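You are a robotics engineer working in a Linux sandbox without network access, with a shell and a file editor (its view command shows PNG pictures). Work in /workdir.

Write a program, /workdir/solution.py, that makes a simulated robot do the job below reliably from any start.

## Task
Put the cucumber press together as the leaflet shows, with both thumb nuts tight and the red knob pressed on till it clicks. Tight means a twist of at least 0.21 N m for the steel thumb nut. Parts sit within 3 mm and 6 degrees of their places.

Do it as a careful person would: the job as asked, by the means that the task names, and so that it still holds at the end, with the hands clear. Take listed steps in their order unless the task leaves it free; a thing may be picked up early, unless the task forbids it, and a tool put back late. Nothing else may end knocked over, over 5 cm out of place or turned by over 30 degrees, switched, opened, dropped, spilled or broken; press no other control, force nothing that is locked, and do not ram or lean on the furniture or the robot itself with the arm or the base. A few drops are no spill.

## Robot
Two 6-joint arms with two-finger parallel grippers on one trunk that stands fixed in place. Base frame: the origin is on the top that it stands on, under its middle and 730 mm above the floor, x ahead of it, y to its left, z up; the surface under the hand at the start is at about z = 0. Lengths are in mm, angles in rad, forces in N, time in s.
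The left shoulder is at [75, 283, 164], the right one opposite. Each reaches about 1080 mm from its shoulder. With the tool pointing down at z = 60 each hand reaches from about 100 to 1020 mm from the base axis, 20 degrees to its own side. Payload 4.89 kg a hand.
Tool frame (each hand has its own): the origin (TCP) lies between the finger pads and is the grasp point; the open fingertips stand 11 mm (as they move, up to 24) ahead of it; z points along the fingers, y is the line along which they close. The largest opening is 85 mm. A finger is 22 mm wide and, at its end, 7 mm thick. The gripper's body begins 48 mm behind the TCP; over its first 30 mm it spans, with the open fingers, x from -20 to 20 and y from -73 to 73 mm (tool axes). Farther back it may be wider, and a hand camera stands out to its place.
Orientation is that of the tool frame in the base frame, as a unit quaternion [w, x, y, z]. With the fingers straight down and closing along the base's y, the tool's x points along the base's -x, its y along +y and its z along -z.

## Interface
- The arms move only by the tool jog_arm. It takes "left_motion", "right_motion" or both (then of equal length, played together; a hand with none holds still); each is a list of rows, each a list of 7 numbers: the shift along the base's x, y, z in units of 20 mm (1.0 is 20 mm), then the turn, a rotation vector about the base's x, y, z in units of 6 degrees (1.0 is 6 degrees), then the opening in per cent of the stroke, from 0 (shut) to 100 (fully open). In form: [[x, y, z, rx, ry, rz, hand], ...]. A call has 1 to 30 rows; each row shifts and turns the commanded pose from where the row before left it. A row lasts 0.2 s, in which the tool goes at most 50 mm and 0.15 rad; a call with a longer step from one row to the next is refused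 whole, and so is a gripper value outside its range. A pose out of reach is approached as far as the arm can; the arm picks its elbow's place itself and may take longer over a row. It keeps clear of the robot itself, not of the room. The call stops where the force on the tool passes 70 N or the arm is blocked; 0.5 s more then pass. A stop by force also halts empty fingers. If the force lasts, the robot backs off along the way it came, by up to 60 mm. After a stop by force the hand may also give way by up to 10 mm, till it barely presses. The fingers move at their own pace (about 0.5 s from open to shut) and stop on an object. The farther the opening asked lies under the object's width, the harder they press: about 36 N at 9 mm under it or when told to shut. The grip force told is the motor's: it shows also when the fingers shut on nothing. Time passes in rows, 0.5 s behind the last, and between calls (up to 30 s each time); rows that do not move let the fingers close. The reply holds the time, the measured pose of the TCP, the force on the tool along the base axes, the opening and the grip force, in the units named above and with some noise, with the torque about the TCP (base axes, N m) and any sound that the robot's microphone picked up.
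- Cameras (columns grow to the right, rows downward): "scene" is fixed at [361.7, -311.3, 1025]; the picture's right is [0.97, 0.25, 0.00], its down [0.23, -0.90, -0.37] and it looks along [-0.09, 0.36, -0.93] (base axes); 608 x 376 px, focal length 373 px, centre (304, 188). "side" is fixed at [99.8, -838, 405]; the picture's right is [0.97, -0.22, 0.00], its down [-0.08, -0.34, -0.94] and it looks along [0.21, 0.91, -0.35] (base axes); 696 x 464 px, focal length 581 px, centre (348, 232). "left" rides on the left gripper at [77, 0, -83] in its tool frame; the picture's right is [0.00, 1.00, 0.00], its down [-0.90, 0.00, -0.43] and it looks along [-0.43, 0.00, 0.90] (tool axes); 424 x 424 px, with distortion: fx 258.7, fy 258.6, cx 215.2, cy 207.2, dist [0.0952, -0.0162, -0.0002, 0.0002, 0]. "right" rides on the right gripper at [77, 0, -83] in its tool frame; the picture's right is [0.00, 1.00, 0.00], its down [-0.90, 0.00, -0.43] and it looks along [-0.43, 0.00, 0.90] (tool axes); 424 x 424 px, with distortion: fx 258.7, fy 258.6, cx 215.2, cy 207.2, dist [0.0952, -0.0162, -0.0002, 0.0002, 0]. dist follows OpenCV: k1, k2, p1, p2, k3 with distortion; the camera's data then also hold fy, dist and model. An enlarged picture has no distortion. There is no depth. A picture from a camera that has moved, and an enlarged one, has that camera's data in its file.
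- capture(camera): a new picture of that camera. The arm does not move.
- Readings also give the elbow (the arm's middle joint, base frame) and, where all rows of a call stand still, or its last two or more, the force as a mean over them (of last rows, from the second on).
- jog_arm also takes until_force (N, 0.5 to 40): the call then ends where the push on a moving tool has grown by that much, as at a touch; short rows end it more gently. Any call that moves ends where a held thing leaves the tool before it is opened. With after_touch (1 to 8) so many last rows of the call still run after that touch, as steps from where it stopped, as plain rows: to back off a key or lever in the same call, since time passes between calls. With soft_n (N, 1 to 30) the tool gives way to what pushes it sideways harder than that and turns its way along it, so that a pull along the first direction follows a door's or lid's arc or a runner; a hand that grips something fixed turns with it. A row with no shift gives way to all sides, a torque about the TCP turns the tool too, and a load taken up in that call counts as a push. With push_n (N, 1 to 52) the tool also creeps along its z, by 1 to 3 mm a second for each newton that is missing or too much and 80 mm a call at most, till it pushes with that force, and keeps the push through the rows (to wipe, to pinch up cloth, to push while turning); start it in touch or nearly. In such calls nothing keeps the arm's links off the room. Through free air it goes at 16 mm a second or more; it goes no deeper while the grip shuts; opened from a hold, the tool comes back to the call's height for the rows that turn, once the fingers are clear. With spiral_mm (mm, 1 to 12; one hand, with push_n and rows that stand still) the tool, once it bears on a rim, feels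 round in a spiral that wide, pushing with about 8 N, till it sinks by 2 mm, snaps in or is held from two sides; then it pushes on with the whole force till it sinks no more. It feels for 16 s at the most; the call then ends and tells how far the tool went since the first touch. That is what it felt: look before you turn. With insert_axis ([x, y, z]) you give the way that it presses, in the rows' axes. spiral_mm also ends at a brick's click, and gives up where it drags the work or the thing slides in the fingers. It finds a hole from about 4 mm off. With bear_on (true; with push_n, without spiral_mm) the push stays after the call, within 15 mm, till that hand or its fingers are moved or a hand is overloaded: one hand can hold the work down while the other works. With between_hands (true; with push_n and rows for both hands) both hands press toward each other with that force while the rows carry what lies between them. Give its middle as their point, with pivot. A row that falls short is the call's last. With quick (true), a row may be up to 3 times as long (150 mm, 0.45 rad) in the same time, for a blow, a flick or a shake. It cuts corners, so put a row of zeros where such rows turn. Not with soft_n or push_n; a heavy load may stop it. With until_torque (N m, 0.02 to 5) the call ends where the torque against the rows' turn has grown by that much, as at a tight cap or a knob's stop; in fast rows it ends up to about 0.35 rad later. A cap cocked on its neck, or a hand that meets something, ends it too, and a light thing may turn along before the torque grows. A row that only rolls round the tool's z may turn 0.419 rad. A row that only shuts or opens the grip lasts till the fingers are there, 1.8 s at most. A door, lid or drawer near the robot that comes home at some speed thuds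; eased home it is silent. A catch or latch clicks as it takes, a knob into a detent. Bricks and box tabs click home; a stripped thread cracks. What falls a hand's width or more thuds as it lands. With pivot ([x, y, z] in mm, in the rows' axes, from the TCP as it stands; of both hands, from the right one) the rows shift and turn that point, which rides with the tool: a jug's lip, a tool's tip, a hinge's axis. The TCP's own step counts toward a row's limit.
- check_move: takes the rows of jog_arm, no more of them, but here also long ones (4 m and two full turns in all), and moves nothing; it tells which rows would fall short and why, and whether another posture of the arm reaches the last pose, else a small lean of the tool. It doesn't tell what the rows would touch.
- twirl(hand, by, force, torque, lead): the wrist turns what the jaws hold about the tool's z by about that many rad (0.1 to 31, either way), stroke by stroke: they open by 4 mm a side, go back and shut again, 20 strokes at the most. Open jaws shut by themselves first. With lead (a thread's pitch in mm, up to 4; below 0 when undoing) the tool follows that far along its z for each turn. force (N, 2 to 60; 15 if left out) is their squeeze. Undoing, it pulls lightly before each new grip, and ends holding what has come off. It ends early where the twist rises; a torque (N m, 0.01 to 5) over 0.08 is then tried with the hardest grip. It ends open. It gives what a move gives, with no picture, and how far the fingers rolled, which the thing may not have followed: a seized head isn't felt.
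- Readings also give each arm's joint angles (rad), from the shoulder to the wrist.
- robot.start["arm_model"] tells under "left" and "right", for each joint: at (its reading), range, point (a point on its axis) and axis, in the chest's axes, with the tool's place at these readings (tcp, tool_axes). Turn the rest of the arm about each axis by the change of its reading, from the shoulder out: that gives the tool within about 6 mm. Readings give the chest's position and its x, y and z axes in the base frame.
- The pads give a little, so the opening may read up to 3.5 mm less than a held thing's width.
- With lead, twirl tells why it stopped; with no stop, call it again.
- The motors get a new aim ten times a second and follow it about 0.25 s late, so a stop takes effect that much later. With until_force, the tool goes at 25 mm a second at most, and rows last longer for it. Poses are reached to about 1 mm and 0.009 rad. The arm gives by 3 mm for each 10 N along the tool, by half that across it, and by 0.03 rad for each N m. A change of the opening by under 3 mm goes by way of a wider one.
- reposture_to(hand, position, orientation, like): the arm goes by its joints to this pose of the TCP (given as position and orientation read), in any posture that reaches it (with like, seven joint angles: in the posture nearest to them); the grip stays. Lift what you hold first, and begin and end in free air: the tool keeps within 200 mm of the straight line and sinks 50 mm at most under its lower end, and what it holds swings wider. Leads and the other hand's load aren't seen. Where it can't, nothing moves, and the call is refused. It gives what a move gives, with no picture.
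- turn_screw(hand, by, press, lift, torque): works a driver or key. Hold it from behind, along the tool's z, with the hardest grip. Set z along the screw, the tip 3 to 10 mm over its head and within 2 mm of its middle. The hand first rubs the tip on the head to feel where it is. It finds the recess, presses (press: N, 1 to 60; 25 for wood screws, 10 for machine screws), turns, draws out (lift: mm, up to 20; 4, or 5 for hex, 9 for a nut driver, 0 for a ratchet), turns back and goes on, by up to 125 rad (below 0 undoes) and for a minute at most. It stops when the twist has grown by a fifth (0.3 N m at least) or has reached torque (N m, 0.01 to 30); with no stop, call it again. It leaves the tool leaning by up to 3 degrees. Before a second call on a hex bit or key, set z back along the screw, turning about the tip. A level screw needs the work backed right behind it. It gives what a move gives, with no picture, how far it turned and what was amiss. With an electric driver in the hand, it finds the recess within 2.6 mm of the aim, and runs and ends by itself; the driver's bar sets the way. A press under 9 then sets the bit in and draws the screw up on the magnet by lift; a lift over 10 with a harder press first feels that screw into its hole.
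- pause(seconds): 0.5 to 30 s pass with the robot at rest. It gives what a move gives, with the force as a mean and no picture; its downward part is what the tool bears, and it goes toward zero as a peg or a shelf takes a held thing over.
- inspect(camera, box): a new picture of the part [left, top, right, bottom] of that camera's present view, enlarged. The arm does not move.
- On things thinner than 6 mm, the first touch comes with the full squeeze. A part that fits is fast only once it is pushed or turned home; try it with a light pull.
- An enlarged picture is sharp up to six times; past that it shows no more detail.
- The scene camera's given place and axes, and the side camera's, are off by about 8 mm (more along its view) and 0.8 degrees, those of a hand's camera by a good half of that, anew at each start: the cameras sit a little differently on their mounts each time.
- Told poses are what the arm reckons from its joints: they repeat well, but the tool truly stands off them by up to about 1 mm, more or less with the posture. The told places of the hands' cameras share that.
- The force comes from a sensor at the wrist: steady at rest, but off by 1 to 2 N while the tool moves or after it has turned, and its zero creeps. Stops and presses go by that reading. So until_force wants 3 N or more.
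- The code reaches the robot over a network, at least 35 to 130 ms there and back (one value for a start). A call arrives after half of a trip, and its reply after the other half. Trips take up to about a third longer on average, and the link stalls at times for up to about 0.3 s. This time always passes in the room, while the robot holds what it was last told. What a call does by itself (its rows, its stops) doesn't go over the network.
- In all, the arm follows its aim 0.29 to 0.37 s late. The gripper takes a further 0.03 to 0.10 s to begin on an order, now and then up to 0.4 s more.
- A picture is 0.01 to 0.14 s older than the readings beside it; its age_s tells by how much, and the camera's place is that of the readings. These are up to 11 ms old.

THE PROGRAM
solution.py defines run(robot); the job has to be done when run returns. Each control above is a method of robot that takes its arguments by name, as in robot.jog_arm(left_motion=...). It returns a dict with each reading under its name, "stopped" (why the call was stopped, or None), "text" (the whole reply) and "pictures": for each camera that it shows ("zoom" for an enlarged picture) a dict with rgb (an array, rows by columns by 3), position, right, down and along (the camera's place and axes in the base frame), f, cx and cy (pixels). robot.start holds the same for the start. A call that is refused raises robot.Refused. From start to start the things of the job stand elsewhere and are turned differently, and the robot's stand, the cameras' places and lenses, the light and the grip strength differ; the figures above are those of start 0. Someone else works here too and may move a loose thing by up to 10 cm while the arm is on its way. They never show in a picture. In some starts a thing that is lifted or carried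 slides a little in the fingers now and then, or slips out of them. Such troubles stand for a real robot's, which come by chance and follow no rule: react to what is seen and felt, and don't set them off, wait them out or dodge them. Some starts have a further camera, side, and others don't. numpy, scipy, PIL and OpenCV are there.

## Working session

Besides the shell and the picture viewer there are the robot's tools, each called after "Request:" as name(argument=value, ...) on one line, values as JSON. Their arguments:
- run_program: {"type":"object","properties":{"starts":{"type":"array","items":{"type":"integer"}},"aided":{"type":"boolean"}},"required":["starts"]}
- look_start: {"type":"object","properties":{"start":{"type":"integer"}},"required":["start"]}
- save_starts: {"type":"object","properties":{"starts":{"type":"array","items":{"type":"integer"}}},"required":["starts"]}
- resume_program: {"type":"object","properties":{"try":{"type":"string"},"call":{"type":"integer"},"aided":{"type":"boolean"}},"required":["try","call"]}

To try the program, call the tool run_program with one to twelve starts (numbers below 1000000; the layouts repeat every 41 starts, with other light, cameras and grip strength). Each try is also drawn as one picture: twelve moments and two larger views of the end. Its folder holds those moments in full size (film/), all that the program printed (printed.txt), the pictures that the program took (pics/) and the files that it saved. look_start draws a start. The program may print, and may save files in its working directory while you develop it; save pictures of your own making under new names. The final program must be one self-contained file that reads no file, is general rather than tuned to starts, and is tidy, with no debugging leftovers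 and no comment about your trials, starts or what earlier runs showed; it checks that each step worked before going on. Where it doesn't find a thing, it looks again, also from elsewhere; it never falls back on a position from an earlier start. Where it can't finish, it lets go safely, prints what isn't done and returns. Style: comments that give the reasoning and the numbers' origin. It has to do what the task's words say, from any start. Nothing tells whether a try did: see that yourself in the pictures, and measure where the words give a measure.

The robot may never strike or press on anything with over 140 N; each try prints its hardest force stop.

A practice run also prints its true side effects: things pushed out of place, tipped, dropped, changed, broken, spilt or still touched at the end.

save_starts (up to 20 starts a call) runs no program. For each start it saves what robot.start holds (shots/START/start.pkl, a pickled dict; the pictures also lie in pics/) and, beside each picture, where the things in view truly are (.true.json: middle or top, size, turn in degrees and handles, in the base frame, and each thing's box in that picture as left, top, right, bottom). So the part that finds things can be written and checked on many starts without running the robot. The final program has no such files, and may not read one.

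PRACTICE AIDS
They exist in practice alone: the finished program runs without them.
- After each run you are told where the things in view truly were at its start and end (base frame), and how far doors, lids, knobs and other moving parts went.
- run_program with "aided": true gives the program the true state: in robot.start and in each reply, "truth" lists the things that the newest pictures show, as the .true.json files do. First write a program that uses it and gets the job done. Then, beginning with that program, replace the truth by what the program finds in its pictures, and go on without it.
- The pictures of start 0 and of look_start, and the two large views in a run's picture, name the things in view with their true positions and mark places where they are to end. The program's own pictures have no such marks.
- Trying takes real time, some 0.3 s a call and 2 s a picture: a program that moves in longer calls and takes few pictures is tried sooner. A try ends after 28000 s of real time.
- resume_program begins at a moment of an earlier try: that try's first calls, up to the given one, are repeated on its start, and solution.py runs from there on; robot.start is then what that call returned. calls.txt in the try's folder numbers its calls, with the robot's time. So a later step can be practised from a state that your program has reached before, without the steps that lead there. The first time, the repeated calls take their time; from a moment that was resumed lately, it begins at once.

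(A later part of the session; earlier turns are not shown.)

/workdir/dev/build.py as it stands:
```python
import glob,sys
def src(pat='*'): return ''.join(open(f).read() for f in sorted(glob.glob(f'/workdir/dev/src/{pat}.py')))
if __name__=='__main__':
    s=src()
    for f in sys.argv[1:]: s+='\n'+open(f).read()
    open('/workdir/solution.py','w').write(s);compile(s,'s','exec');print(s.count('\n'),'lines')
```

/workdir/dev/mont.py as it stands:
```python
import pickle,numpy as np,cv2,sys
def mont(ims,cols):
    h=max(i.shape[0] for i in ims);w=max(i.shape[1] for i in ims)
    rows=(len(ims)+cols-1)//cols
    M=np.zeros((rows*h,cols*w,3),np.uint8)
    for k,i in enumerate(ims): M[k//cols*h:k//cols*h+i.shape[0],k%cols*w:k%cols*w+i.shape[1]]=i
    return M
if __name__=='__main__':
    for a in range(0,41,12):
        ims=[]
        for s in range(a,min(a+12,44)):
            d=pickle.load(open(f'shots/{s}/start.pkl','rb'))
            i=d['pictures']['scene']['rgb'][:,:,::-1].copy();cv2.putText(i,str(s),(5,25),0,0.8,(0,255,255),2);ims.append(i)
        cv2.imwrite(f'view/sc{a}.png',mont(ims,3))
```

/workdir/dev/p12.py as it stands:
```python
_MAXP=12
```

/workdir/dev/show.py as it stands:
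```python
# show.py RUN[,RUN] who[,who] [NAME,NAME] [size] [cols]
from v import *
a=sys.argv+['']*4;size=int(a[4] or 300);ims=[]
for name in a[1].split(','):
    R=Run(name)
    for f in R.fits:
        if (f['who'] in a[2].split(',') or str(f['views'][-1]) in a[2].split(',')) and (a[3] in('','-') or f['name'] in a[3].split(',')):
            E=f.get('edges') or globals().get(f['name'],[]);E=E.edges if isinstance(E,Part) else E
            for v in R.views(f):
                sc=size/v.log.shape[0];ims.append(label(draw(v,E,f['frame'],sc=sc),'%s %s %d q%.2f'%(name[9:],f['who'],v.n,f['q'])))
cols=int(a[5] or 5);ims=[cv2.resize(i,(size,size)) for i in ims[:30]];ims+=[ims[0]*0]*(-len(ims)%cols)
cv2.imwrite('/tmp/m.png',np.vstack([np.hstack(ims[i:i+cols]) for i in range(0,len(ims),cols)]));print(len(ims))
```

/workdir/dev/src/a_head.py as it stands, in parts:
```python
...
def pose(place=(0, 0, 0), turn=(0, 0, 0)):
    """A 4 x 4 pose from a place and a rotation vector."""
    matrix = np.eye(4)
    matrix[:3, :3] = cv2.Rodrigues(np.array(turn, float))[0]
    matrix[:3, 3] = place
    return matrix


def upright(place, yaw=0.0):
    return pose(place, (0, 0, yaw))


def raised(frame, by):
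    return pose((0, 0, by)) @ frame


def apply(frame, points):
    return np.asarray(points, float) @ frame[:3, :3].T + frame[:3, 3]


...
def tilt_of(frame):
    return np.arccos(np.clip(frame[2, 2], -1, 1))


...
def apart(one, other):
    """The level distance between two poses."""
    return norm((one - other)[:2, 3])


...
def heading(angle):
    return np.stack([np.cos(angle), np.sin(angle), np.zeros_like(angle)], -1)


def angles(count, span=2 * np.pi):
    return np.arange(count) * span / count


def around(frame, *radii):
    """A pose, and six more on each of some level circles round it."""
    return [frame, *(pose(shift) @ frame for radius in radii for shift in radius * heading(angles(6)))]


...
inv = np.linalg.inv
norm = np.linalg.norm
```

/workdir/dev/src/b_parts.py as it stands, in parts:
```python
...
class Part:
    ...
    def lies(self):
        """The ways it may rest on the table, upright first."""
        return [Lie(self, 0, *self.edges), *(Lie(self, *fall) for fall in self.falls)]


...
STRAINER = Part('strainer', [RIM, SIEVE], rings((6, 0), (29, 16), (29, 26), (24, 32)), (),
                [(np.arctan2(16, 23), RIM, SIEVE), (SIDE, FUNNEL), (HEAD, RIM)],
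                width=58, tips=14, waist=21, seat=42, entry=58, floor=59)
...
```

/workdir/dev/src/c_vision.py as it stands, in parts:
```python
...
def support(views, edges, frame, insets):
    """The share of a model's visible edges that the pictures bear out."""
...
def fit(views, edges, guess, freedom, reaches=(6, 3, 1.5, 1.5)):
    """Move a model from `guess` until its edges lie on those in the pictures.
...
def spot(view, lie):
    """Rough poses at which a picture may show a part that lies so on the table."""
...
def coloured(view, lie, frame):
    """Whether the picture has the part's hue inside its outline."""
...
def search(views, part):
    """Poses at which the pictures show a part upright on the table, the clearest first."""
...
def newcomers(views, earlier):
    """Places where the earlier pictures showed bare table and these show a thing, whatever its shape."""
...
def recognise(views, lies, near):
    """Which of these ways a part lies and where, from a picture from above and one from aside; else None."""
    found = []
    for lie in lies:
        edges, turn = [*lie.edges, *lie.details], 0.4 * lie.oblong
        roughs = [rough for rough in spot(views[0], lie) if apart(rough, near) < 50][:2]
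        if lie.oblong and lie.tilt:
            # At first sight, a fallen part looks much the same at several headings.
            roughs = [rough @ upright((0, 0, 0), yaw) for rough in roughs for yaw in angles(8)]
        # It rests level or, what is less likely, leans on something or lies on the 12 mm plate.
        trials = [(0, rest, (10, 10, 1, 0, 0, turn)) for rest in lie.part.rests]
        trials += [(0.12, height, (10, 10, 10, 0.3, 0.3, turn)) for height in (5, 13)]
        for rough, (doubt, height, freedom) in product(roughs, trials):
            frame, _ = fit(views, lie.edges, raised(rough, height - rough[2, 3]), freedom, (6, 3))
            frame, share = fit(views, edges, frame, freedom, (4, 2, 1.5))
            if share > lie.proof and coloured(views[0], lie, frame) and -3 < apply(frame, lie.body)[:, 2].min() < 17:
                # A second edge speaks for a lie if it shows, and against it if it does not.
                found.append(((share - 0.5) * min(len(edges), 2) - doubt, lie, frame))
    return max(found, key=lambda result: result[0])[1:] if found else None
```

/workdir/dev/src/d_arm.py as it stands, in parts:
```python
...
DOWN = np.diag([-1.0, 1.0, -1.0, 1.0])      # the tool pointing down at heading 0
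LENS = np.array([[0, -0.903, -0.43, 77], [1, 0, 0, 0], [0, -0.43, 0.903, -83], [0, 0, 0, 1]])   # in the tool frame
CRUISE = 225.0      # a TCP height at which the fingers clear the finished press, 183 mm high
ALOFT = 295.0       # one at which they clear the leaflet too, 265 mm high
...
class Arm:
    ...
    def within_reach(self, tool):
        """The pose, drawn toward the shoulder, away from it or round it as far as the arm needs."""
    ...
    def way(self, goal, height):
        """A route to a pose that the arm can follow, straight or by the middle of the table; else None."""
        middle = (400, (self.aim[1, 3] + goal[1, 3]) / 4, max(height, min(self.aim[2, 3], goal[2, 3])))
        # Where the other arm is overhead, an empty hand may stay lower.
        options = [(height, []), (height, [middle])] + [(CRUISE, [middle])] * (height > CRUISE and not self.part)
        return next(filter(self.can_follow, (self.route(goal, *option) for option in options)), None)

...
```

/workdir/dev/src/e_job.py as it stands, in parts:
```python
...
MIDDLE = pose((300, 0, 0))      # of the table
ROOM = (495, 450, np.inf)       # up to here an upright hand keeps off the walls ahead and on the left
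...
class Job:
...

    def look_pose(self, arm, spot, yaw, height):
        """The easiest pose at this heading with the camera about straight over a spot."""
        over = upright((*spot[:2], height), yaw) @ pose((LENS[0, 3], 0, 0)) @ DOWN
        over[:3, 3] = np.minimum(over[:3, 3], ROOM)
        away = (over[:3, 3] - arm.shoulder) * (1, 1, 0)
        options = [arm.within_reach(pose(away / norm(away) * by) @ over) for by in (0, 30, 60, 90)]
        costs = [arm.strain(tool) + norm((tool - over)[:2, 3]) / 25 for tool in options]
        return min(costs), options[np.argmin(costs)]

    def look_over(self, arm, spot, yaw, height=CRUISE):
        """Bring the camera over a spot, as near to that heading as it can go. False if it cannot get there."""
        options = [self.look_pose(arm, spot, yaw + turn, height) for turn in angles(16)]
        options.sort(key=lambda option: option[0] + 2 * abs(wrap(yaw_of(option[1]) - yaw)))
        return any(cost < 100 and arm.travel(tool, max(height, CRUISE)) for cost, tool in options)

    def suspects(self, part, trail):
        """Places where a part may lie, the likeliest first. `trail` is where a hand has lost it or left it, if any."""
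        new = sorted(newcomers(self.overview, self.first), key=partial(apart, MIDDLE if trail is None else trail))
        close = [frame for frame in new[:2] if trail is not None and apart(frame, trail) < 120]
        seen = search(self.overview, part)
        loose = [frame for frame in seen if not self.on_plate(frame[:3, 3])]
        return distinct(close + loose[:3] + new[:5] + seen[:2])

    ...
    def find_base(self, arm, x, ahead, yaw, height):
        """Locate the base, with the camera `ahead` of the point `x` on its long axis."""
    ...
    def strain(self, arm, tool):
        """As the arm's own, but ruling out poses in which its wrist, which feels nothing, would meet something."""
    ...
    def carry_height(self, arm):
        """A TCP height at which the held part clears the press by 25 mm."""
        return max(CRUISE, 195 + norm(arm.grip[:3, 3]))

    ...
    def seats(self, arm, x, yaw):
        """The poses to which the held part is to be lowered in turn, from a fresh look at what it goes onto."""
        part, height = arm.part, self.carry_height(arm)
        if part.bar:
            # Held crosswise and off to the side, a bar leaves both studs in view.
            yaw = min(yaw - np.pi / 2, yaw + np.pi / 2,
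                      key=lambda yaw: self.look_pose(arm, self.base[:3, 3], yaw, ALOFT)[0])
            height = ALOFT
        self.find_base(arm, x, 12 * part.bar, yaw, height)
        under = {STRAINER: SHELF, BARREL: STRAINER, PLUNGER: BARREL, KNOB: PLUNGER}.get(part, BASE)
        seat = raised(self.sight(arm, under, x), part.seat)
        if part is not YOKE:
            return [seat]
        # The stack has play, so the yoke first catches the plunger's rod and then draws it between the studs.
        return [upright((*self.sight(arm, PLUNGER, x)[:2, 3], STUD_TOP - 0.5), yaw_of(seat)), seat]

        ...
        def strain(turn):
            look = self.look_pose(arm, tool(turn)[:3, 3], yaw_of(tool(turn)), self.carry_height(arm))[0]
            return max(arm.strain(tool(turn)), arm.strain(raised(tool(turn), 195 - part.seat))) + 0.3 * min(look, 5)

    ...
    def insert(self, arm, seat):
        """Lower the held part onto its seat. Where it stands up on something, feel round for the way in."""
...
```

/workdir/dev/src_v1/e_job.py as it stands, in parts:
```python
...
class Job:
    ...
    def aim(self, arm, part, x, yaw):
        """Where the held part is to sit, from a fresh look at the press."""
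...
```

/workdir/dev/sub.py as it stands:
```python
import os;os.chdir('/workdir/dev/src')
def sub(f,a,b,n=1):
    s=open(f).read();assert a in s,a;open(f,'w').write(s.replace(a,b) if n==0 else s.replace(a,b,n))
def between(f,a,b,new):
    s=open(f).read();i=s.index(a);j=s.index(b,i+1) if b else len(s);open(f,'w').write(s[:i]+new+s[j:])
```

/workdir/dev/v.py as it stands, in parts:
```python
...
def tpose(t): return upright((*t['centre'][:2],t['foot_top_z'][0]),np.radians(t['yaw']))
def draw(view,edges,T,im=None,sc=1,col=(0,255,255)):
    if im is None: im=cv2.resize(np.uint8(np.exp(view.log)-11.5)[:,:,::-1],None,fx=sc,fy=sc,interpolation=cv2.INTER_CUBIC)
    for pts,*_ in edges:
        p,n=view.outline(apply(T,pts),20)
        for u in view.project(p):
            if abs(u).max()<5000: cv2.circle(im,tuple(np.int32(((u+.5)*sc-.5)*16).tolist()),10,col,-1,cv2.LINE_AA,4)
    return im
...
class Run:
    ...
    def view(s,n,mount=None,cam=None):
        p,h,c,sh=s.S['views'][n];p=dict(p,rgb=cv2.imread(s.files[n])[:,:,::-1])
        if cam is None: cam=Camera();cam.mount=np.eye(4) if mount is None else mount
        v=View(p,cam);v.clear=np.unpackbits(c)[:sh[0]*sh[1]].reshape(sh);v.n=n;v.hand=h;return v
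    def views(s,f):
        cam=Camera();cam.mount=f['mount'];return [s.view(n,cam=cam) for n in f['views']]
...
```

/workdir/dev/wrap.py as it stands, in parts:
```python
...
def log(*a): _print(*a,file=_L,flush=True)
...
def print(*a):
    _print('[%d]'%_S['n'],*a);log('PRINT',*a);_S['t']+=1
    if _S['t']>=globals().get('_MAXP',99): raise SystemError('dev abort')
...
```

```bash
cd /workdir; dev/L 028_start39 36 57 300 | cut -c1-300 | head -14; echo; dev/L 028_start46 170 180 200 | grep -v check;  dev/L 028_start46 590 601 200| grep -v check; echo; dev/L 028_start46 290 436 200 | grep -E "RECOG|SEARCH strainer|PRINT|FIT pick"; echo; dev/L 028_start45 130 272 200 | grep -E "RECOG|SEARCH strainer|PRINT|GRASP"; dev/L 028_start43 225 275 200 | grep -E "RECOG|FIT pick"
```

```text
38 57s r travel<look_over<calibrate n17 [349.8,69.3,295.3] F [2.9,4.0,-2.2] M [-0.68,0.38,-0.1] w 85.3 0.1 
 FIT calibrate CUP [39] q1.00 [183.2 147.4 1.1] d [ 1.2 -0.6 1.1] [0. 0. 0.] ERR [-0.8 0.4 1.1] tilt 0/0.0
 FIT calibrate CUP [39] q0.08 [163. 182.5 2.7] d [-3. 2.5 2.7] [0. 0. 0.] ERR [-21. 35.5 2.7] tilt 0/0.0
 FIT calibrate CUP [39] q0.08 [141.8 144.9 0.3] d [-0.2 0.9 0.3] [0. 0. 0.] ERR [-42.2 -2.1 0.3] tilt 0/0.0
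 FIT calibrate CUP [39] q0.00 [250. 168. 0.] d [0. 0. 0.] [0. 0. 0.] ERR [66. 21. 0.] tilt 0/0.0
41 60s r travel<look_over<calibrate n11 [115.5,181.4,190.8] F [2.7,3.6,-1.9] M [-0.62,0.32,-0.09] w 85.3 0.1 
 FIT calibrate CUP [42] q1.00 [183.2 147.2 0.7] d [ 1.2 -0.8 0.7] [0. 0. 0.] ERR [-0.8 0.2 0.7] tilt 0/0.0
 FIT calibrate CUP [42] q0.11 [232.6 130.9 0.2] d [ 2.6 -1.1 0.2] [0. 0. 0.] ERR [ 48.6 -16.1 0.2] tilt 0/0.0
44 63s r travel<look_over<calibrate n9 [115.1,181.8,396.4] F [2.7,3.4,-1.9] M [-0.56,0.33,-0.11] w 85.3 0.1 
 FIT calibrate CUP [45] q1.00 [182.6 148.2 2.6] d [0.6 0.2 2.6] [0. 0. 0.] ERR [-1.4 1.2 2.6] tilt 0/0.0
 FIT calibrate CUP [45] q0.03 [210.1 143.7 0. ] d [ 0.1 -0.3 0. ] [0. 0. 0.] ERR [26.1 -3.3 0. ] tilt 0/0.0
 MOUNT [-1.17 1.24 0.07] [0.34 0.14 0.09] miss [0.11 0.19 0.25 0.04 0.15 0.22 0.21 0.03]
46 check r can_follow<way<travel<park<use right hand would fall short: row 2,3,4,5,6,7,8,9,10,11,12,13,14,15,16 (row 2: the arm would meet the other arm; short by 32.0 mm and 0.105 rad; another posture of the arm reaches the last pose)
47 check r can_follow<way<travel<park<use right hand would fall short: row 2,3,4,5,6,7,8,9,10,11,12,13,14,15,16,17,18,19,20,21,22,23,24 (row 2: the arm would meet the other arm; short by 30.0 mm and 0.105 rad; another posture of the arm reaches the last pose)

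170 204s r move<grab<grab<pick n3 [243.5,265.4,23.2] F [0.0,0.3,0.3] M [-0.04,-0.01,0.0] w 72.0 0.0 
171 205s r open_to<grab<grab<pick n1 [243.5,265.5,23.3] F [0.4,0.5,0.7] M [-0.04,0.03,0.01] w 60.1 0.1 
172 207s r open_to<grab<grab<pick n1 [243.0,265.6,24.3] F [1.1,0.3,2.5] M [0.16,0.1,-0.06] w 55.9 29.3 
 FIT grab SHELF [173] q0.99 [242.9 265.7 11.8] d [-0.4 0. 0.2] [-0. 0. 0.1] ERR [-0.1 -0.3 -0.2] tilt 0/0.1
174 208s r move<pick<persist n3 [242.9,265.2,47.9] F [0.1,-0.2,-2.0] M [0.05,0.01,-0.01] w 55.9 30.1 
177 215s r travel<look_over<find_base n26 [494.4,7.9,294.6] F [-0.2,1.1,-1.4] M [-0.14,-0.03,0.01] w 55.9 29.2 
 FIT find_base BASE [178] q0.96 [424.2 11.2 0. ] d [-0.6 0.5 0. ] [ 0. 0. -0.2] ERR [ 0.2 -0.8 0.5] tilt 0/0.0
 FIT find_base BASE [178] q0.96 [424.2 11.1 0. ] d [-0.7 0.5 0. ] [ 0. 0. -0.3] ERR [ 0.2 -0.9 0.5] tilt 0/0.0
 FIT sight STUDS [179,180] q0.00 [424.2 11.1 0. ] d [0. 0. 0.] [ 0. 0. -0.] ERR [ 0.2 -0.9 0.5] tilt 0/0.0
PRINT Setback: the seat of the shelf is not to be seen.
590 705s r move<grab<grab<pick n3 [264.7,344.0,31.3] F [0.4,0.2,-0.3] M [-0.01,0.05,0.02] w 49.9 0.0 
591 706s r open_to<grab<grab<pick n1 [264.7,344.0,31.2] F [0.1,0.3,-0.1] M [-0.02,0.01,0.02] w 38.0 0.1 
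592 707s r open_to<grab<grab<pick n1 [264.6,343.9,31.4] F [-0.3,-0.3,0.2] M [-0.02,-0.03,0.0] w 34.1 29.7 
 FIT grab YOKE [593] q0.99 [264.8 343.9 11.8] d [ 0.1 -0. 0.2] [-0. -0.2 0.3] ERR [ 0.8 -0.1 -0.2] tilt 0/0.4
594 709s r move<pick<persist n3 [264.1,344.0,56.3] F [-0.1,0.3,-2.0] M [-0.03,-0.02,-0.02] w 34.1 29.8 
597 715s r travel<look_over<find_base n26 [495.4,8.7,295.0] F [0.2,0.6,-1.6] M [-0.09,0.04,-0.01] w 34.1 30.0 
 FIT find_base BASE [598] q0.97 [424.4 11.4 0. ] d [-2.2 1.3 0. ] [0. 0. 0.1] ERR [ 0.4 -0.6 0.5] tilt 0/0.0
 FIT find_base BASE [598] q0.97 [424.4 11.4 0. ] d [-2.1 1.3 0. ] [0. 0. 0.1] ERR [ 0.4 -0.6 0.5] tilt 0/0.0
 FIT sight STUDS [599,600] q0.98 [424.3 11.9 0.1] d [0.5 0.2 0.1] [ 0. 0. -0.1] ERR [ 0.3 -0.1 0.6] tilt 0/0.0
 FIT sight PIN [601] q0.09 [420.7 11.9 74. ] d [-0.1 3.6 -0. ] [0. 0. 0.] ERR [-6.3 0.9 -0. ] tilt 0/0.0
PRINT Setback: the seat of the yoke is not to be seen.

 RECOG strainer [297,273] [ 13. -295.] NONE TRUE press plunger [181.0,-207.0,47.0] tilt 0
 RECOG strainer [306,303] [ 370. -551.] NONE TRUE gear cover [380.0,-555.0,17.0] tilt 0
PRINT Setback: the strainer was not found within reach.
 SEARCH strainer [399,400,403,404,407,408] [array([306.,-42., 0.]),array([ 188.,-207., 0.])] 0.8s
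 RECOG strainer [424,421] [ 369. -552.] NONE TRUE gear cover [380.0,-555.0,17.0] tilt 0
 RECOG strainer [431,428] [306. -42.] tilt 0 q0.85 [305.2 -41.2 16.2] TRUE strainer funnel [305.0,-41.0,16.0] tilt 0
 FIT pick STRAINER [436] q0.03 [303.6 -46.4 0.2] d [-1.7 -5.2 0. ] [0. 0. 0.] ERR [ 6.6 53.6 0.2] tilt 0/0.0
PRINT Setback: the strainer has been moved.

 GRASP shelf right lean 0.00 roll -0.93
 SEARCH strainer [11,12,15,16,19,20] [array([197.,-38., 0.]),array([ 421.,-273., 0.])] 0.9s
 RECOG strainer [169,166] [197. -38.] NONE TRUE strainer funnel [197.0,-37.0,16.0] tilt 0
 RECOG strainer [175,172] [ 421. -273.] NONE TRUE press plunger [426.0,-279.0,47.0] tilt 0
PRINT Setback: the strainer was not found within reach.
 SEARCH strainer [178,179,182,183,186,187] [array([197.,-37., 0.]),array([ 419.,-274., 0.])] 0.8s
 RECOG strainer [202,199] [197. -37.] tilt 0 q1.00 [196.5 -37.4 15.9] TRUE strainer funnel [197.0,-37.0,16.0] tilt 0
 GRASP strainer right lean 0.00 roll 0.03
 RECOG barrel [239,236] [ 271. -480.] tilt 0 q1.00 [ 271.7 -481.1 29.5] TRUE press barrel [272.0,-481.0,30.0] tilt 0
 GRASP barrel right lean 0.15 roll 0.34
PRINT Setback: the barrel has to be stood up and gripped anew.
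 RECOG plunger [232,229] [ 500. -338.] tilt 0 q0.89 [ 500.5 -338.8 46.7] TRUE press plunger [500.0,-339.0,47.0] tilt 0
 FIT pick PLUNGER [237] q0.00 [ 500.5 -338.9 -0.3] d [ 0. -0. 0.] [0. 0. 0.] ERR [ 70.5 -54.9 -0.3] tilt 0/0.0
 RECOG plunger [269,266] [ 431. -284.] tilt 0 q0.80 [ 429.7 -283.8 46.7] TRUE press plunger [430.0,-284.0,47.0] tilt 0
 FIT pick PLUNGER [274] q0.89 [ 430. -283.6 -0.3] d [0.4 0.2 0. ] [ 0. -0. -0.] ERR [ 0.1 0.4 -0.3] tilt 0/0.1
```

```bash
cd /workdir; dev/L 028_start41 495 600 170 | grep -E "FIT|RECOG|GRASP" | head -16; dev/L 028_start41 495 600 170 | grep -E "insert" | head -9; cd dev; python3 show.py 028_start46 sight STUDS,PIN 200 9; python3 - <<'E'
import cv2
im=cv2.imread('/tmp/m.png');cv2.imwrite('/tmp/m.png',im[:400])
E
```

```text
 FIT pick NUT [500] q1.00 [ 248.2 -354.9 0.3] d [-0.2 0.2 0. ] [0. 0. 0.] ERR [ 0.2 -0.9 0.3] tilt 0/0.0
 GRASP thumb nut left lean 0.00 roll 1.69
 FIT grab NUT [505] q0.99 [ 248.8 -355.9 0.5] d [-0. -0.3 0.1] [ 0. 0. -0.] ERR [-0.2 -0.9 0.5] tilt 0/0.0
 FIT find_base BASE [510] q1.00 [202.9 -76.9 0. ] d [-0.9 -0.2 0. ] [ 0. 0. -0.2] ERR [-0.1 -0.9 0.5] tilt 0/0.0
 FIT find_base BASE [510] q0.65 [202.6 -77.1 0. ] d [-0.6 0.1 0. ] [ 0. 0. -0.1] ERR [-0.4 -1.1 0.5] tilt 0/0.0
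 FIT sight STUDS [511] q0.94 [203.6 -76.5 0. ] d [-0.8 -0.8 0. ] [0. 0. 0.] ERR [ 0.6 -0.5 0.5] tilt 0/0.0
 FIT gauge NUT [514] q0.98 [145.5 -60.6 176.2] d [-0. 0.2 1.3] [ 0. -0. -0.] ERR [-0.5 0.4 1.2] tilt 0/0.2
 FIT gauge NUT [518] q0.84 [145.6 -60.9 154.8] d [0. 0.1 0.9] [ 0. -0. -0.] ERR [-0.4 0.1 2.8] tilt 7/0.3
 FIT gauge NUT [520] q0.84 [145.7 -61. 160.4] d [0. 0.1 0.9] [ 0. -0. 0.] ERR [-0.3 0. 2.4] tilt 7/0.3
 FIT gauge NUT [524] q0.55 [145.7 -60.8 149.9] d [0. 0.1 0.6] [-0. -0. -0.] ERR [-0.3 0.2 1.9] tilt 13/0.4
 FIT gauge NUT [526] q0.52 [145.7 -60.7 155.3] d [0. 0.1 0.8] [ 0. -0. -0.] ERR [-0.4 -0.7 2.3] tilt 13/0.3
 FIT gauge NUT [530] q0.51 [146.2 -60.6 149.8] d [0. 0.1 0.5] [ 0. -0. -0.] ERR [ 0.1 -0.6 1.8] tilt 13/0.4
 FIT gauge NUT [532] q0.54 [147. -60.8 155.2] d [0. 0. 0.6] [ 0. -0. 0.] ERR [-0. 0.2 1.2] tilt 13/0.3
 FIT gauge NUT [536] q0.43 [145.9 -60. 149.7] d [0. 0. 0.5] [-0. -0. -0.] ERR [-0.2 -0. 1.7] tilt 13/0.4
 FIT gauge NUT [538] q0.51 [146.5 -59.5 155. ] d [0. 0.1 0.9] [ 0. -0. -0.] ERR [-0.6 -0.5 2. ] tilt 13/0.3
 FIT gauge NUT [542] q0.52 [145.3 -60.2 150.4] d [0. 0.1 0.9] [-0. -0. -0.] ERR [-0.7 -0.2 2.4] tilt 13/0.4
515 699s l move<insert<place n1 [145.5,-60.4,201.8] F [-0.4,-0.2,-0.6] M [0.03,-0.05,0.0] w 29.6 23.0 
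516 701s l move<insert<place n8 [145.6,-60.3,181.1] F [0.2,-0.1,-0.8] M [0.01,0.04,0.02] w 29.6 22.8 
517 703s l move<insert<place n8 [145.5,-60.5,179.3] F [-0.8,0.4,-0.7] M [-0.06,-0.11,-0.03] w 29.6 22.6 6 TOUCH
519 704s l move<insert<place n3 [145.6,-60.5,185.0] F [0.2,-0.8,-1.7] M [0.11,0.03,-0.01] w 29.6 22.6 
521 706s l move<insert<place n1 [145.6,-60.5,184.9] F [0.2,-0.2,-0.9] M [0.03,0.03,0.01] w 29.6 22.7 
522 707s l move<insert<place n2 [145.5,-60.5,181.3] F [-0.2,0.1,0.3] M [-0.03,-0.03,0.01] w 29.6 22.8 
523 709s l move<insert<place n8 [145.6,-60.3,174.8] F [0.0,0.7,1.1] M [-0.02,0.04,0.02] w 29.3 23.3 8 TOUCH
525 710s l move<insert<place n3 [145.6,-60.2,180.0] F [0.1,0.4,-1.1] M [-0.06,0.03,-0.01] w 29.3 22.4 
527 711s l move<insert<place n1 [146.9,-59.9,179.6] F [-0.2,0.0,-0.8] M [-0.01,-0.03,-0.01] w 29.3 22.5 
36
```

View /tmp/m.png

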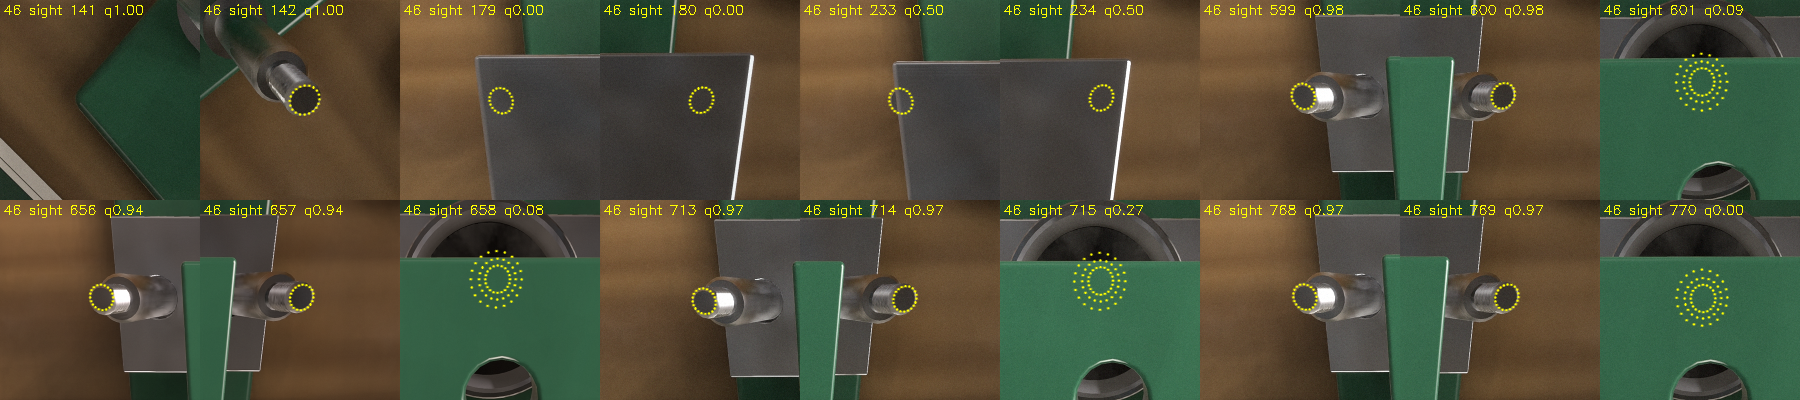

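```bash
cd /workdir; dev/L 028_start46 240 300 200 | grep -E "RECOG|SEARCH strainer|NEW"; cd dev; python3 r1.py 028_start45 169 | head -3; python3 - <<'E'
from v import *
ims=[]
for run,k in (('028_start45',0),('028_start46',0)):
    R=Run(run);r=[r for r in R.S['recs'] if r['name']=='strainer'][k];t=tpose(r['true']);print(r['views'],r['true'])
    V=R.views(r)
    for v in V: ims.append(draw(v,STRAINER.edges,t,sc=400/v.log.shape[0])[:399,:399])
    f,q=fit(V,STRAINER.edges,t,(10,10,1,0,0,0),(2,1.5));print(q,[[round(support([v],[e],f,[0]),2) for e in STRAINER.edges] for v in V],coloured(V[0],STRAINER.lies[0],f))
cv2.imwrite('/tmp/m.png',np.hstack(ims))
E
```

```text
 NEW [array([ 370.,-551.]),array([ 13.,-295.]),array([490.,-30.]),array([ 57.,520.])]
 SEARCH strainer [193,194,197,198,201,202] [array([306.,-41., 0.]),array([ 188.,-207., 0.])] 0.8s
 RECOG strainer [256,253] [306. -41.] NONE TRUE strainer funnel [305.0,-41.0,16.0] tilt 0
 RECOG strainer [264,261] [ 188. -207.] NONE TRUE press plunger [181.0,-207.0,47.0] tilt 0
 RECOG strainer [270,267] [490. -30.] NONE TRUE press shelf [425.0,12.0,55.0] tilt 0
 RECOG strainer [297,273] [ 13. -295.] NONE TRUE press plunger [181.0,-207.0,47.0] tilt 0
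{'name': 'strainer funnel', 'centre': [197.0, -37.0, 16.0], 'size': [58.0, 58.0, 32.0], 'yaw': -147.0, 'tilt': 0, 'foot_top_z': [0.0, 32.0]}
0 [202. -32.   0.] -0 q0.34 t0 y-0 z0 c1 | q0.56 t15 y1 z2 c1 | q0.54 t14 y1 z4 c1
0 [210. -40.   0.] -0 q0.12 t0 y-0 z-0 c1 | q0.31 t24 y0 z-4 c1 | q0.15 t20 y-2 z7 c1
[169, 166] {'name': 'strainer funnel', 'centre': [197.0, -37.0, 16.0], 'size': [58.0, 58.0, 32.0], 'yaw': -147.0, 'tilt': 0, 'foot_top_z': [0.0, 32.0]}
1.0 [[np.float64(1.0), np.float64(1.0)], [np.float64(1.0), np.float64(1.0)]] True
[256, 253] {'name': 'strainer funnel', 'centre': [305.0, -41.0, 16.0], 'size': [58.0, 58.0, 32.0], 'yaw': -104.0, 'tilt': 0, 'foot_top_z': [0.0, 32.0]}
0.7886036277495853 [[np.float64(1.0), np.float64(0.59)], [np.float64(1.0), np.float64(0.31)]] True
```

View /tmp/m.png

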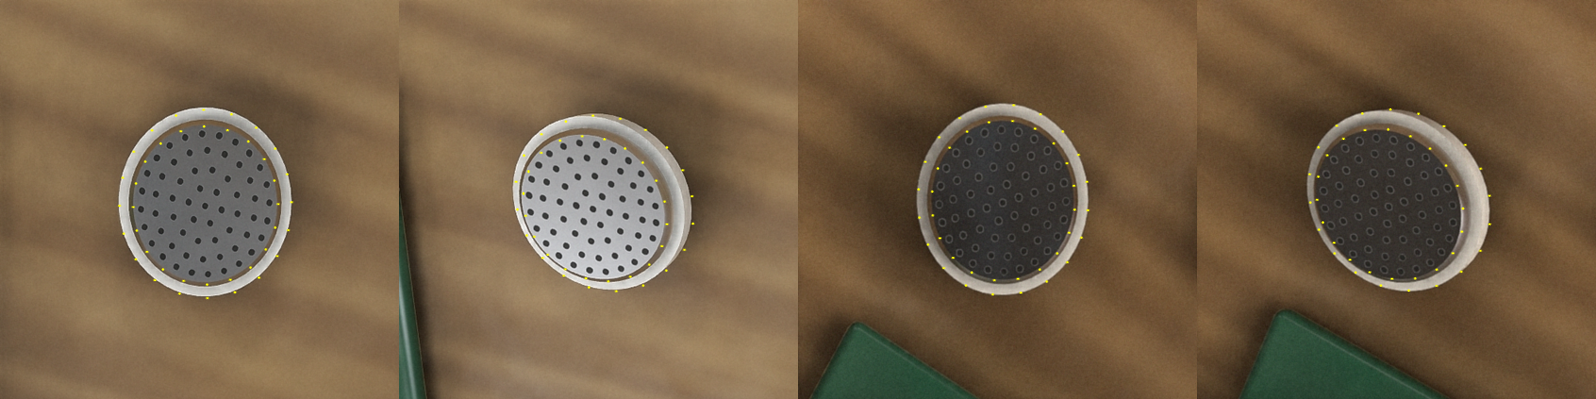

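```bash
cd /workdir/dev; python3 - <<'E'
import sys;sys.path.insert(0,'/workdir/dev')
from sub import *
J='e_job.py';A='d_arm.py';V='c_vision.py'
sub(V,"""            roughs = [rough @ upright((0, 0, 0), yaw) for rough in roughs for yaw in angles(8)]
""","""            roughs = [rough @ upright((0, 0, 0), yaw) for rough in roughs for yaw in angles(8)]
        elif roughs:
            # A rough pose may have one of the part's edges on another.
            roughs = around(roughs[0], 5) + roughs[1:]
""")
between(J,"    def look_pose","    def look_over",'''    def look_pose(self, arm, spot, yaw, height):
        """The easiest pose at this heading with the camera about straight over a spot, and its cost."""
        over = upright((*spot[:2], height), yaw) @ pose((LENS[0, 3], 0, 0)) @ DOWN
        away = (over[:3, 3] - arm.shoulder) * (1, 1, 0)
        # Only by so much may the camera go past the spot before the held part or the hand hides it.
        slack = LENS[0, 3] - (arm.part.body[:, 0].max() if arm.part else 20)
        options = []
        for by in (0, 30, 60, 90):
            tool = arm.within_reach(upright(np.minimum(over[:3, 3] + away / norm(away) * by, ROOM), yaw) @ DOWN)
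            past = (inv(over) @ tool)[0, 3]
            options.append((arm.strain(tool) + apart(tool, over) / 25 + max(past - slack, 0) / 2, tool))
        return min(options, key=lambda option: option[0])

''')
between(A,"        middle = (400,","        return next(filter(self.can_follow",'''        middle = np.array((400, (self.aim[1, 3] + goal[1, 3]) / 4, max(height, min(self.aim[2, 3], goal[2, 3]))))
        options = [(height, []), (height, [middle])]
        if not self.part:
            # Where the other arm is overhead, an empty hand may duck.
            options.append((CRUISE, np.minimum([self.aim[:3, 3], middle], (np.inf, np.inf, ALOFT - 20))))
''')
sub(J,"""        new = sorted(newcomers(self.overview, self.first), key=partial(apart, MIDDLE if trail is None else trail))
""","""        # The shoulders turn up in the pictures too.
        new = [frame for frame in newcomers(self.overview, self.first)
               if all(apart(frame, pose(arm.shoulder)) > 150 for arm in self.arms)]
        new.sort(key=partial(apart, MIDDLE if trail is None else trail))
""")
between(J,"        part, height = arm.part, self.carry_height(arm)\n","        under = {STRAINER","""        part, height, ahead = arm.part, self.carry_height(arm), 0
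        if part.bar:
            # Held crosswise and off to the side, a bar leaves both studs and the rod in view.
            height, ahead = ALOFT, 16
            yaw = min(yaw - np.pi / 2, yaw + np.pi / 2,
                      key=lambda yaw: self.look_pose(arm, self.base[:3, 3] + ahead * heading(yaw), yaw, height)[0])
        self.find_base(arm, x, ahead, yaw, height)
""")
E
export OMP_NUM_THREADS=1; time python3 r2.py 027 028 | cut -c1-150; python3 tr.py 028_start46 leaflet 0 2000
```

```text
027_start31 342 shelf: tilt 0 err [-0.8 -0.3 -2.9]; true press shelf tilt 171 z 11.0 (2.1s)
027_start31 352 shelf: tilt 0 err [-0.5 -0.4 -2.5]; true press shelf tilt 171 z 11.0 (2.5s)
027_start31 984 strainer: tilt 102 err [-18.  -75.7   2.5]; true round cell tilt 0 z 25.0 (4.0s)
027_start34 256 strainer: none; true strainer funnel tilt 35 z 17.0 (0.7s)
027_start36 938 thumb nut: tilt 159 err [-0.5 -2.4  2.1]; true steel thumb nut tilt 34 z 11.0 (2.9s)
261 ok
15 cucumber press leaflet [598.0, 25.0, 133.0] -89.0 0 [0.0, 265.0]
1007 cucumber press leaflet [600.0, 26.0, 133.0] -89.0 0 [0.0, 265.0]
real	4m36.477s
user	8m45.038s
sys	0m1.984s
```

```bash
cd /workdir; grep -h RECOG runs/02[4-8]*/log.txt | grep -v NONE | python3 -c "
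import sys,re,collections
D=collections.defaultdict(list)
for l in sys.stdin:
    m=re.search(r'RECOG (.*?) \[.*tilt (\d+) q([\d.]+).*TRUE (.*?) \[.*tilt (\d+)',l);D[m[1],round(int(m[2])/45)*45].append(float(m[3]))
for k in sorted(D): print(k,len(D[k]),sorted(D[k])[:7])"; dev/L 027_start31 338 364 170 | grep -E "RECOG|GRASP|FIT|left the"; dev/L 027_start36 930 1010 170 | grep -E "RECOG|GRASP|FIT (grab|pick|gauge|seated)|left the"
```

```text
('barrel', 0) 25 [0.91, 0.92, 0.93, 0.93, 0.97, 0.97, 0.97]
('barrel', 45) 1 [0.93]
('barrel', 90) 5 [0.48, 0.63, 0.66, 0.69, 0.92]
('juice cup', 0) 31 [0.9, 0.91, 0.91, 0.92, 0.94, 0.95, 0.95]
('juice cup', 90) 1 [0.99]
('juice cup', 180) 5 [0.98, 0.98, 0.99, 1.0, 1.0]
('knob', 0) 20 [0.87, 0.95, 0.98, 0.98, 0.99, 0.99, 0.99]
('knob', 90) 2 [0.98, 1.0]
('knob', 180) 8 [0.89, 0.89, 0.9, 0.91, 0.91, 0.91, 0.93]
('plunger', 0) 28 [0.71, 0.74, 0.74, 0.76, 0.76, 0.76, 0.76]
('plunger', 90) 3 [0.75, 0.8, 0.87]
('shelf', 0) 51 [0.78, 0.85, 0.87, 0.89, 0.91, 0.91, 0.91]
('strainer', 0) 23 [0.79, 0.79, 0.8, 0.81, 0.82, 0.85, 0.87]
('strainer', 45) 10 [0.66, 0.8, 0.82, 0.87, 0.9, 0.91, 0.91]
('strainer', 90) 2 [0.61, 0.78]
('strainer', 135) 3 [0.96, 0.96, 0.98]
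('strainer', 180) 3 [0.98, 1.0, 1.0]
('thumb nut', 0) 43 [0.74, 0.75, 0.78, 0.81, 0.81, 0.81, 0.82]
('thumb nut', 45) 1 [0.86]
('thumb nut', 90) 7 [0.57, 0.61, 0.68, 0.76, 0.76, 0.76, 0.78]
('thumb nut', 180) 4 [0.81, 0.88, 0.95, 0.97]
('yoke', 0) 40 [0.65, 0.69, 0.7, 0.71, 0.71, 0.73, 0.75]
('yoke', 90) 1 [0.98]
 RECOG shelf [342,339] [357. 67.] tilt 0 q0.78 [350.2 60.7 8.1] TRUE press shelf [351.0,61.0,11.0] tilt 171
 RECOG shelf [352,349] [350. 61.] tilt 10 q0.85 [350.6 60.6 11. ] TRUE press shelf [351.0,61.0,11.0] tilt 171
 FIT pick SHELF [357] q0.93 [350.5 60.5 7.9] d [0.1 0.4 0. ] [-0. -0. 0.] ERR [-0.4 -0. -0.1] tilt 171/9.6
 GRASP shelf left lean 0.50 roll 0.58
 FIT grab SHELF [363] q0.97 [349.9 60.6 8.4] d [-0.3 0.4 0.5] [-0.1 0.4 -0.5] ERR [-0. 0.1 0.4] tilt 171/9.7
364 471s l move<pick<persist n3 [412.9,73.0,56.4] F [0.8,-0.2,-0.7] M [0.01,0.17,-0.01] w 0.0 23.5 3 the held thing left the tool; the commanded pose is now the measured 
 FIT seated NUT [929,932] q0.42 [ 161.6 -108.9 139.5] d [ 0.4 0.5 -7.5] [-0. 0. -0.] ERR [-150.4 -127.9 139.5] tilt 0/0.0
 RECOG thumb nut [938,935] [329. 240.] tilt 159 q0.88 [328.5 235.6 13.2] TRUE steel thumb nut [329.0,238.0,11.0] tilt 34
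 RECOG thumb nut [948,945] [330. 238.] tilt 34 q0.86 [329.6 238.2 12. ] TRUE steel thumb nut [329.0,238.0,11.0] tilt 34
 FIT pick NUT [953] q0.93 [331.8 241.8 5.2] d [-0.5 -0.1 0. ] [0. 0. 0.] ERR [0.2 0.2 0.8] tilt 34/33.8
 GRASP thumb nut left lean 0.59 roll -1.55
 FIT grab NUT [958] q0.68 [332.6 242.4 4.3] d [-0. -0.1 -1.4] [ 0. -0. -0.] ERR [ 1. 0.8 -0.1] tilt 28/33.8
 FIT gauge NUT [967] q0.49 [ 161.9 -108.1 175.2] d [0. 0. 1.6] [-0. 0. 0.] ERR [-0.1 0.8 1.2] tilt 6/0.3
 FIT gauge NUT [971] q0.79 [ 161.7 -108.3 152. ] d [0. 0.1 2.1] [-0. 0. 0.] ERR [-0.3 0.7 1. ] tilt 0/0.3
 FIT gauge NUT [973] q0.74 [ 161.9 -108.3 157.2] d [-0. 0.2 0.3] [-0. 0. 0.] ERR [-0.1 0.6 1.2] tilt 0/0.3
 FIT gauge NUT [977] q0.82 [ 161.6 -108.4 147. ] d [0. 0.2 0.4] [ 0. -0. -0.] ERR [-0.4 0.5 1. ] tilt 0/0.3
 FIT seated NUT [982,985] q0.96 [ 162.4 -108.3 146.4] d [ 0.3 -0.5 -0.6] [-0.1 0.2 0. ] ERR [0.3 0.7 0.4] tilt 0/0.2
```

```bash
cd /workdir/dev; python3 - <<'E'
import sys;sys.path.insert(0,'/workdir/dev')
from sub import *
V='c_vision.py'
between(V,"        # It rests level or, what","    return max(found, key=lambda result: result[0])[1:]",'''        trials = [(rest, (10, 10, 1, 0, 0, turn)) for rest in lie.part.rests]
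        trials += [(height, (10, 10, 10, 0.3, 0.3, turn)) for height in (5, 13)]
        for rough, (height, freedom) in product(roughs, trials):
            frame, _ = fit(views, lie.edges, raised(rough, height - rough[2, 3]), freedom, (6, 3))
            frame, share = fit(views, edges, frame, freedom, (4, 2, 1.5))
            if share > lie.proof and coloured(views[0], lie, frame) and -3 < apply(frame, lie.body)[:, 2].min() < 17:
                # It is less likely to lean on something, or to lie on the base, than to rest level.
                unusual = tilt_of(frame) > 0.01 or abs(np.subtract(lie.part.rests, frame[2, 3])).min() > 3
                # A second edge speaks for a lie if it shows, and against it if it does not.
                found.append(((share - 0.5) * min(len(edges), 2) - 0.12 * unusual, lie, frame))
''')
E
rm -rf src_v5; cp -r src src_v5; cd ..; python3 dev/build.py dev/wrap.py dev/p12.py
```

```text
1464 lines
```

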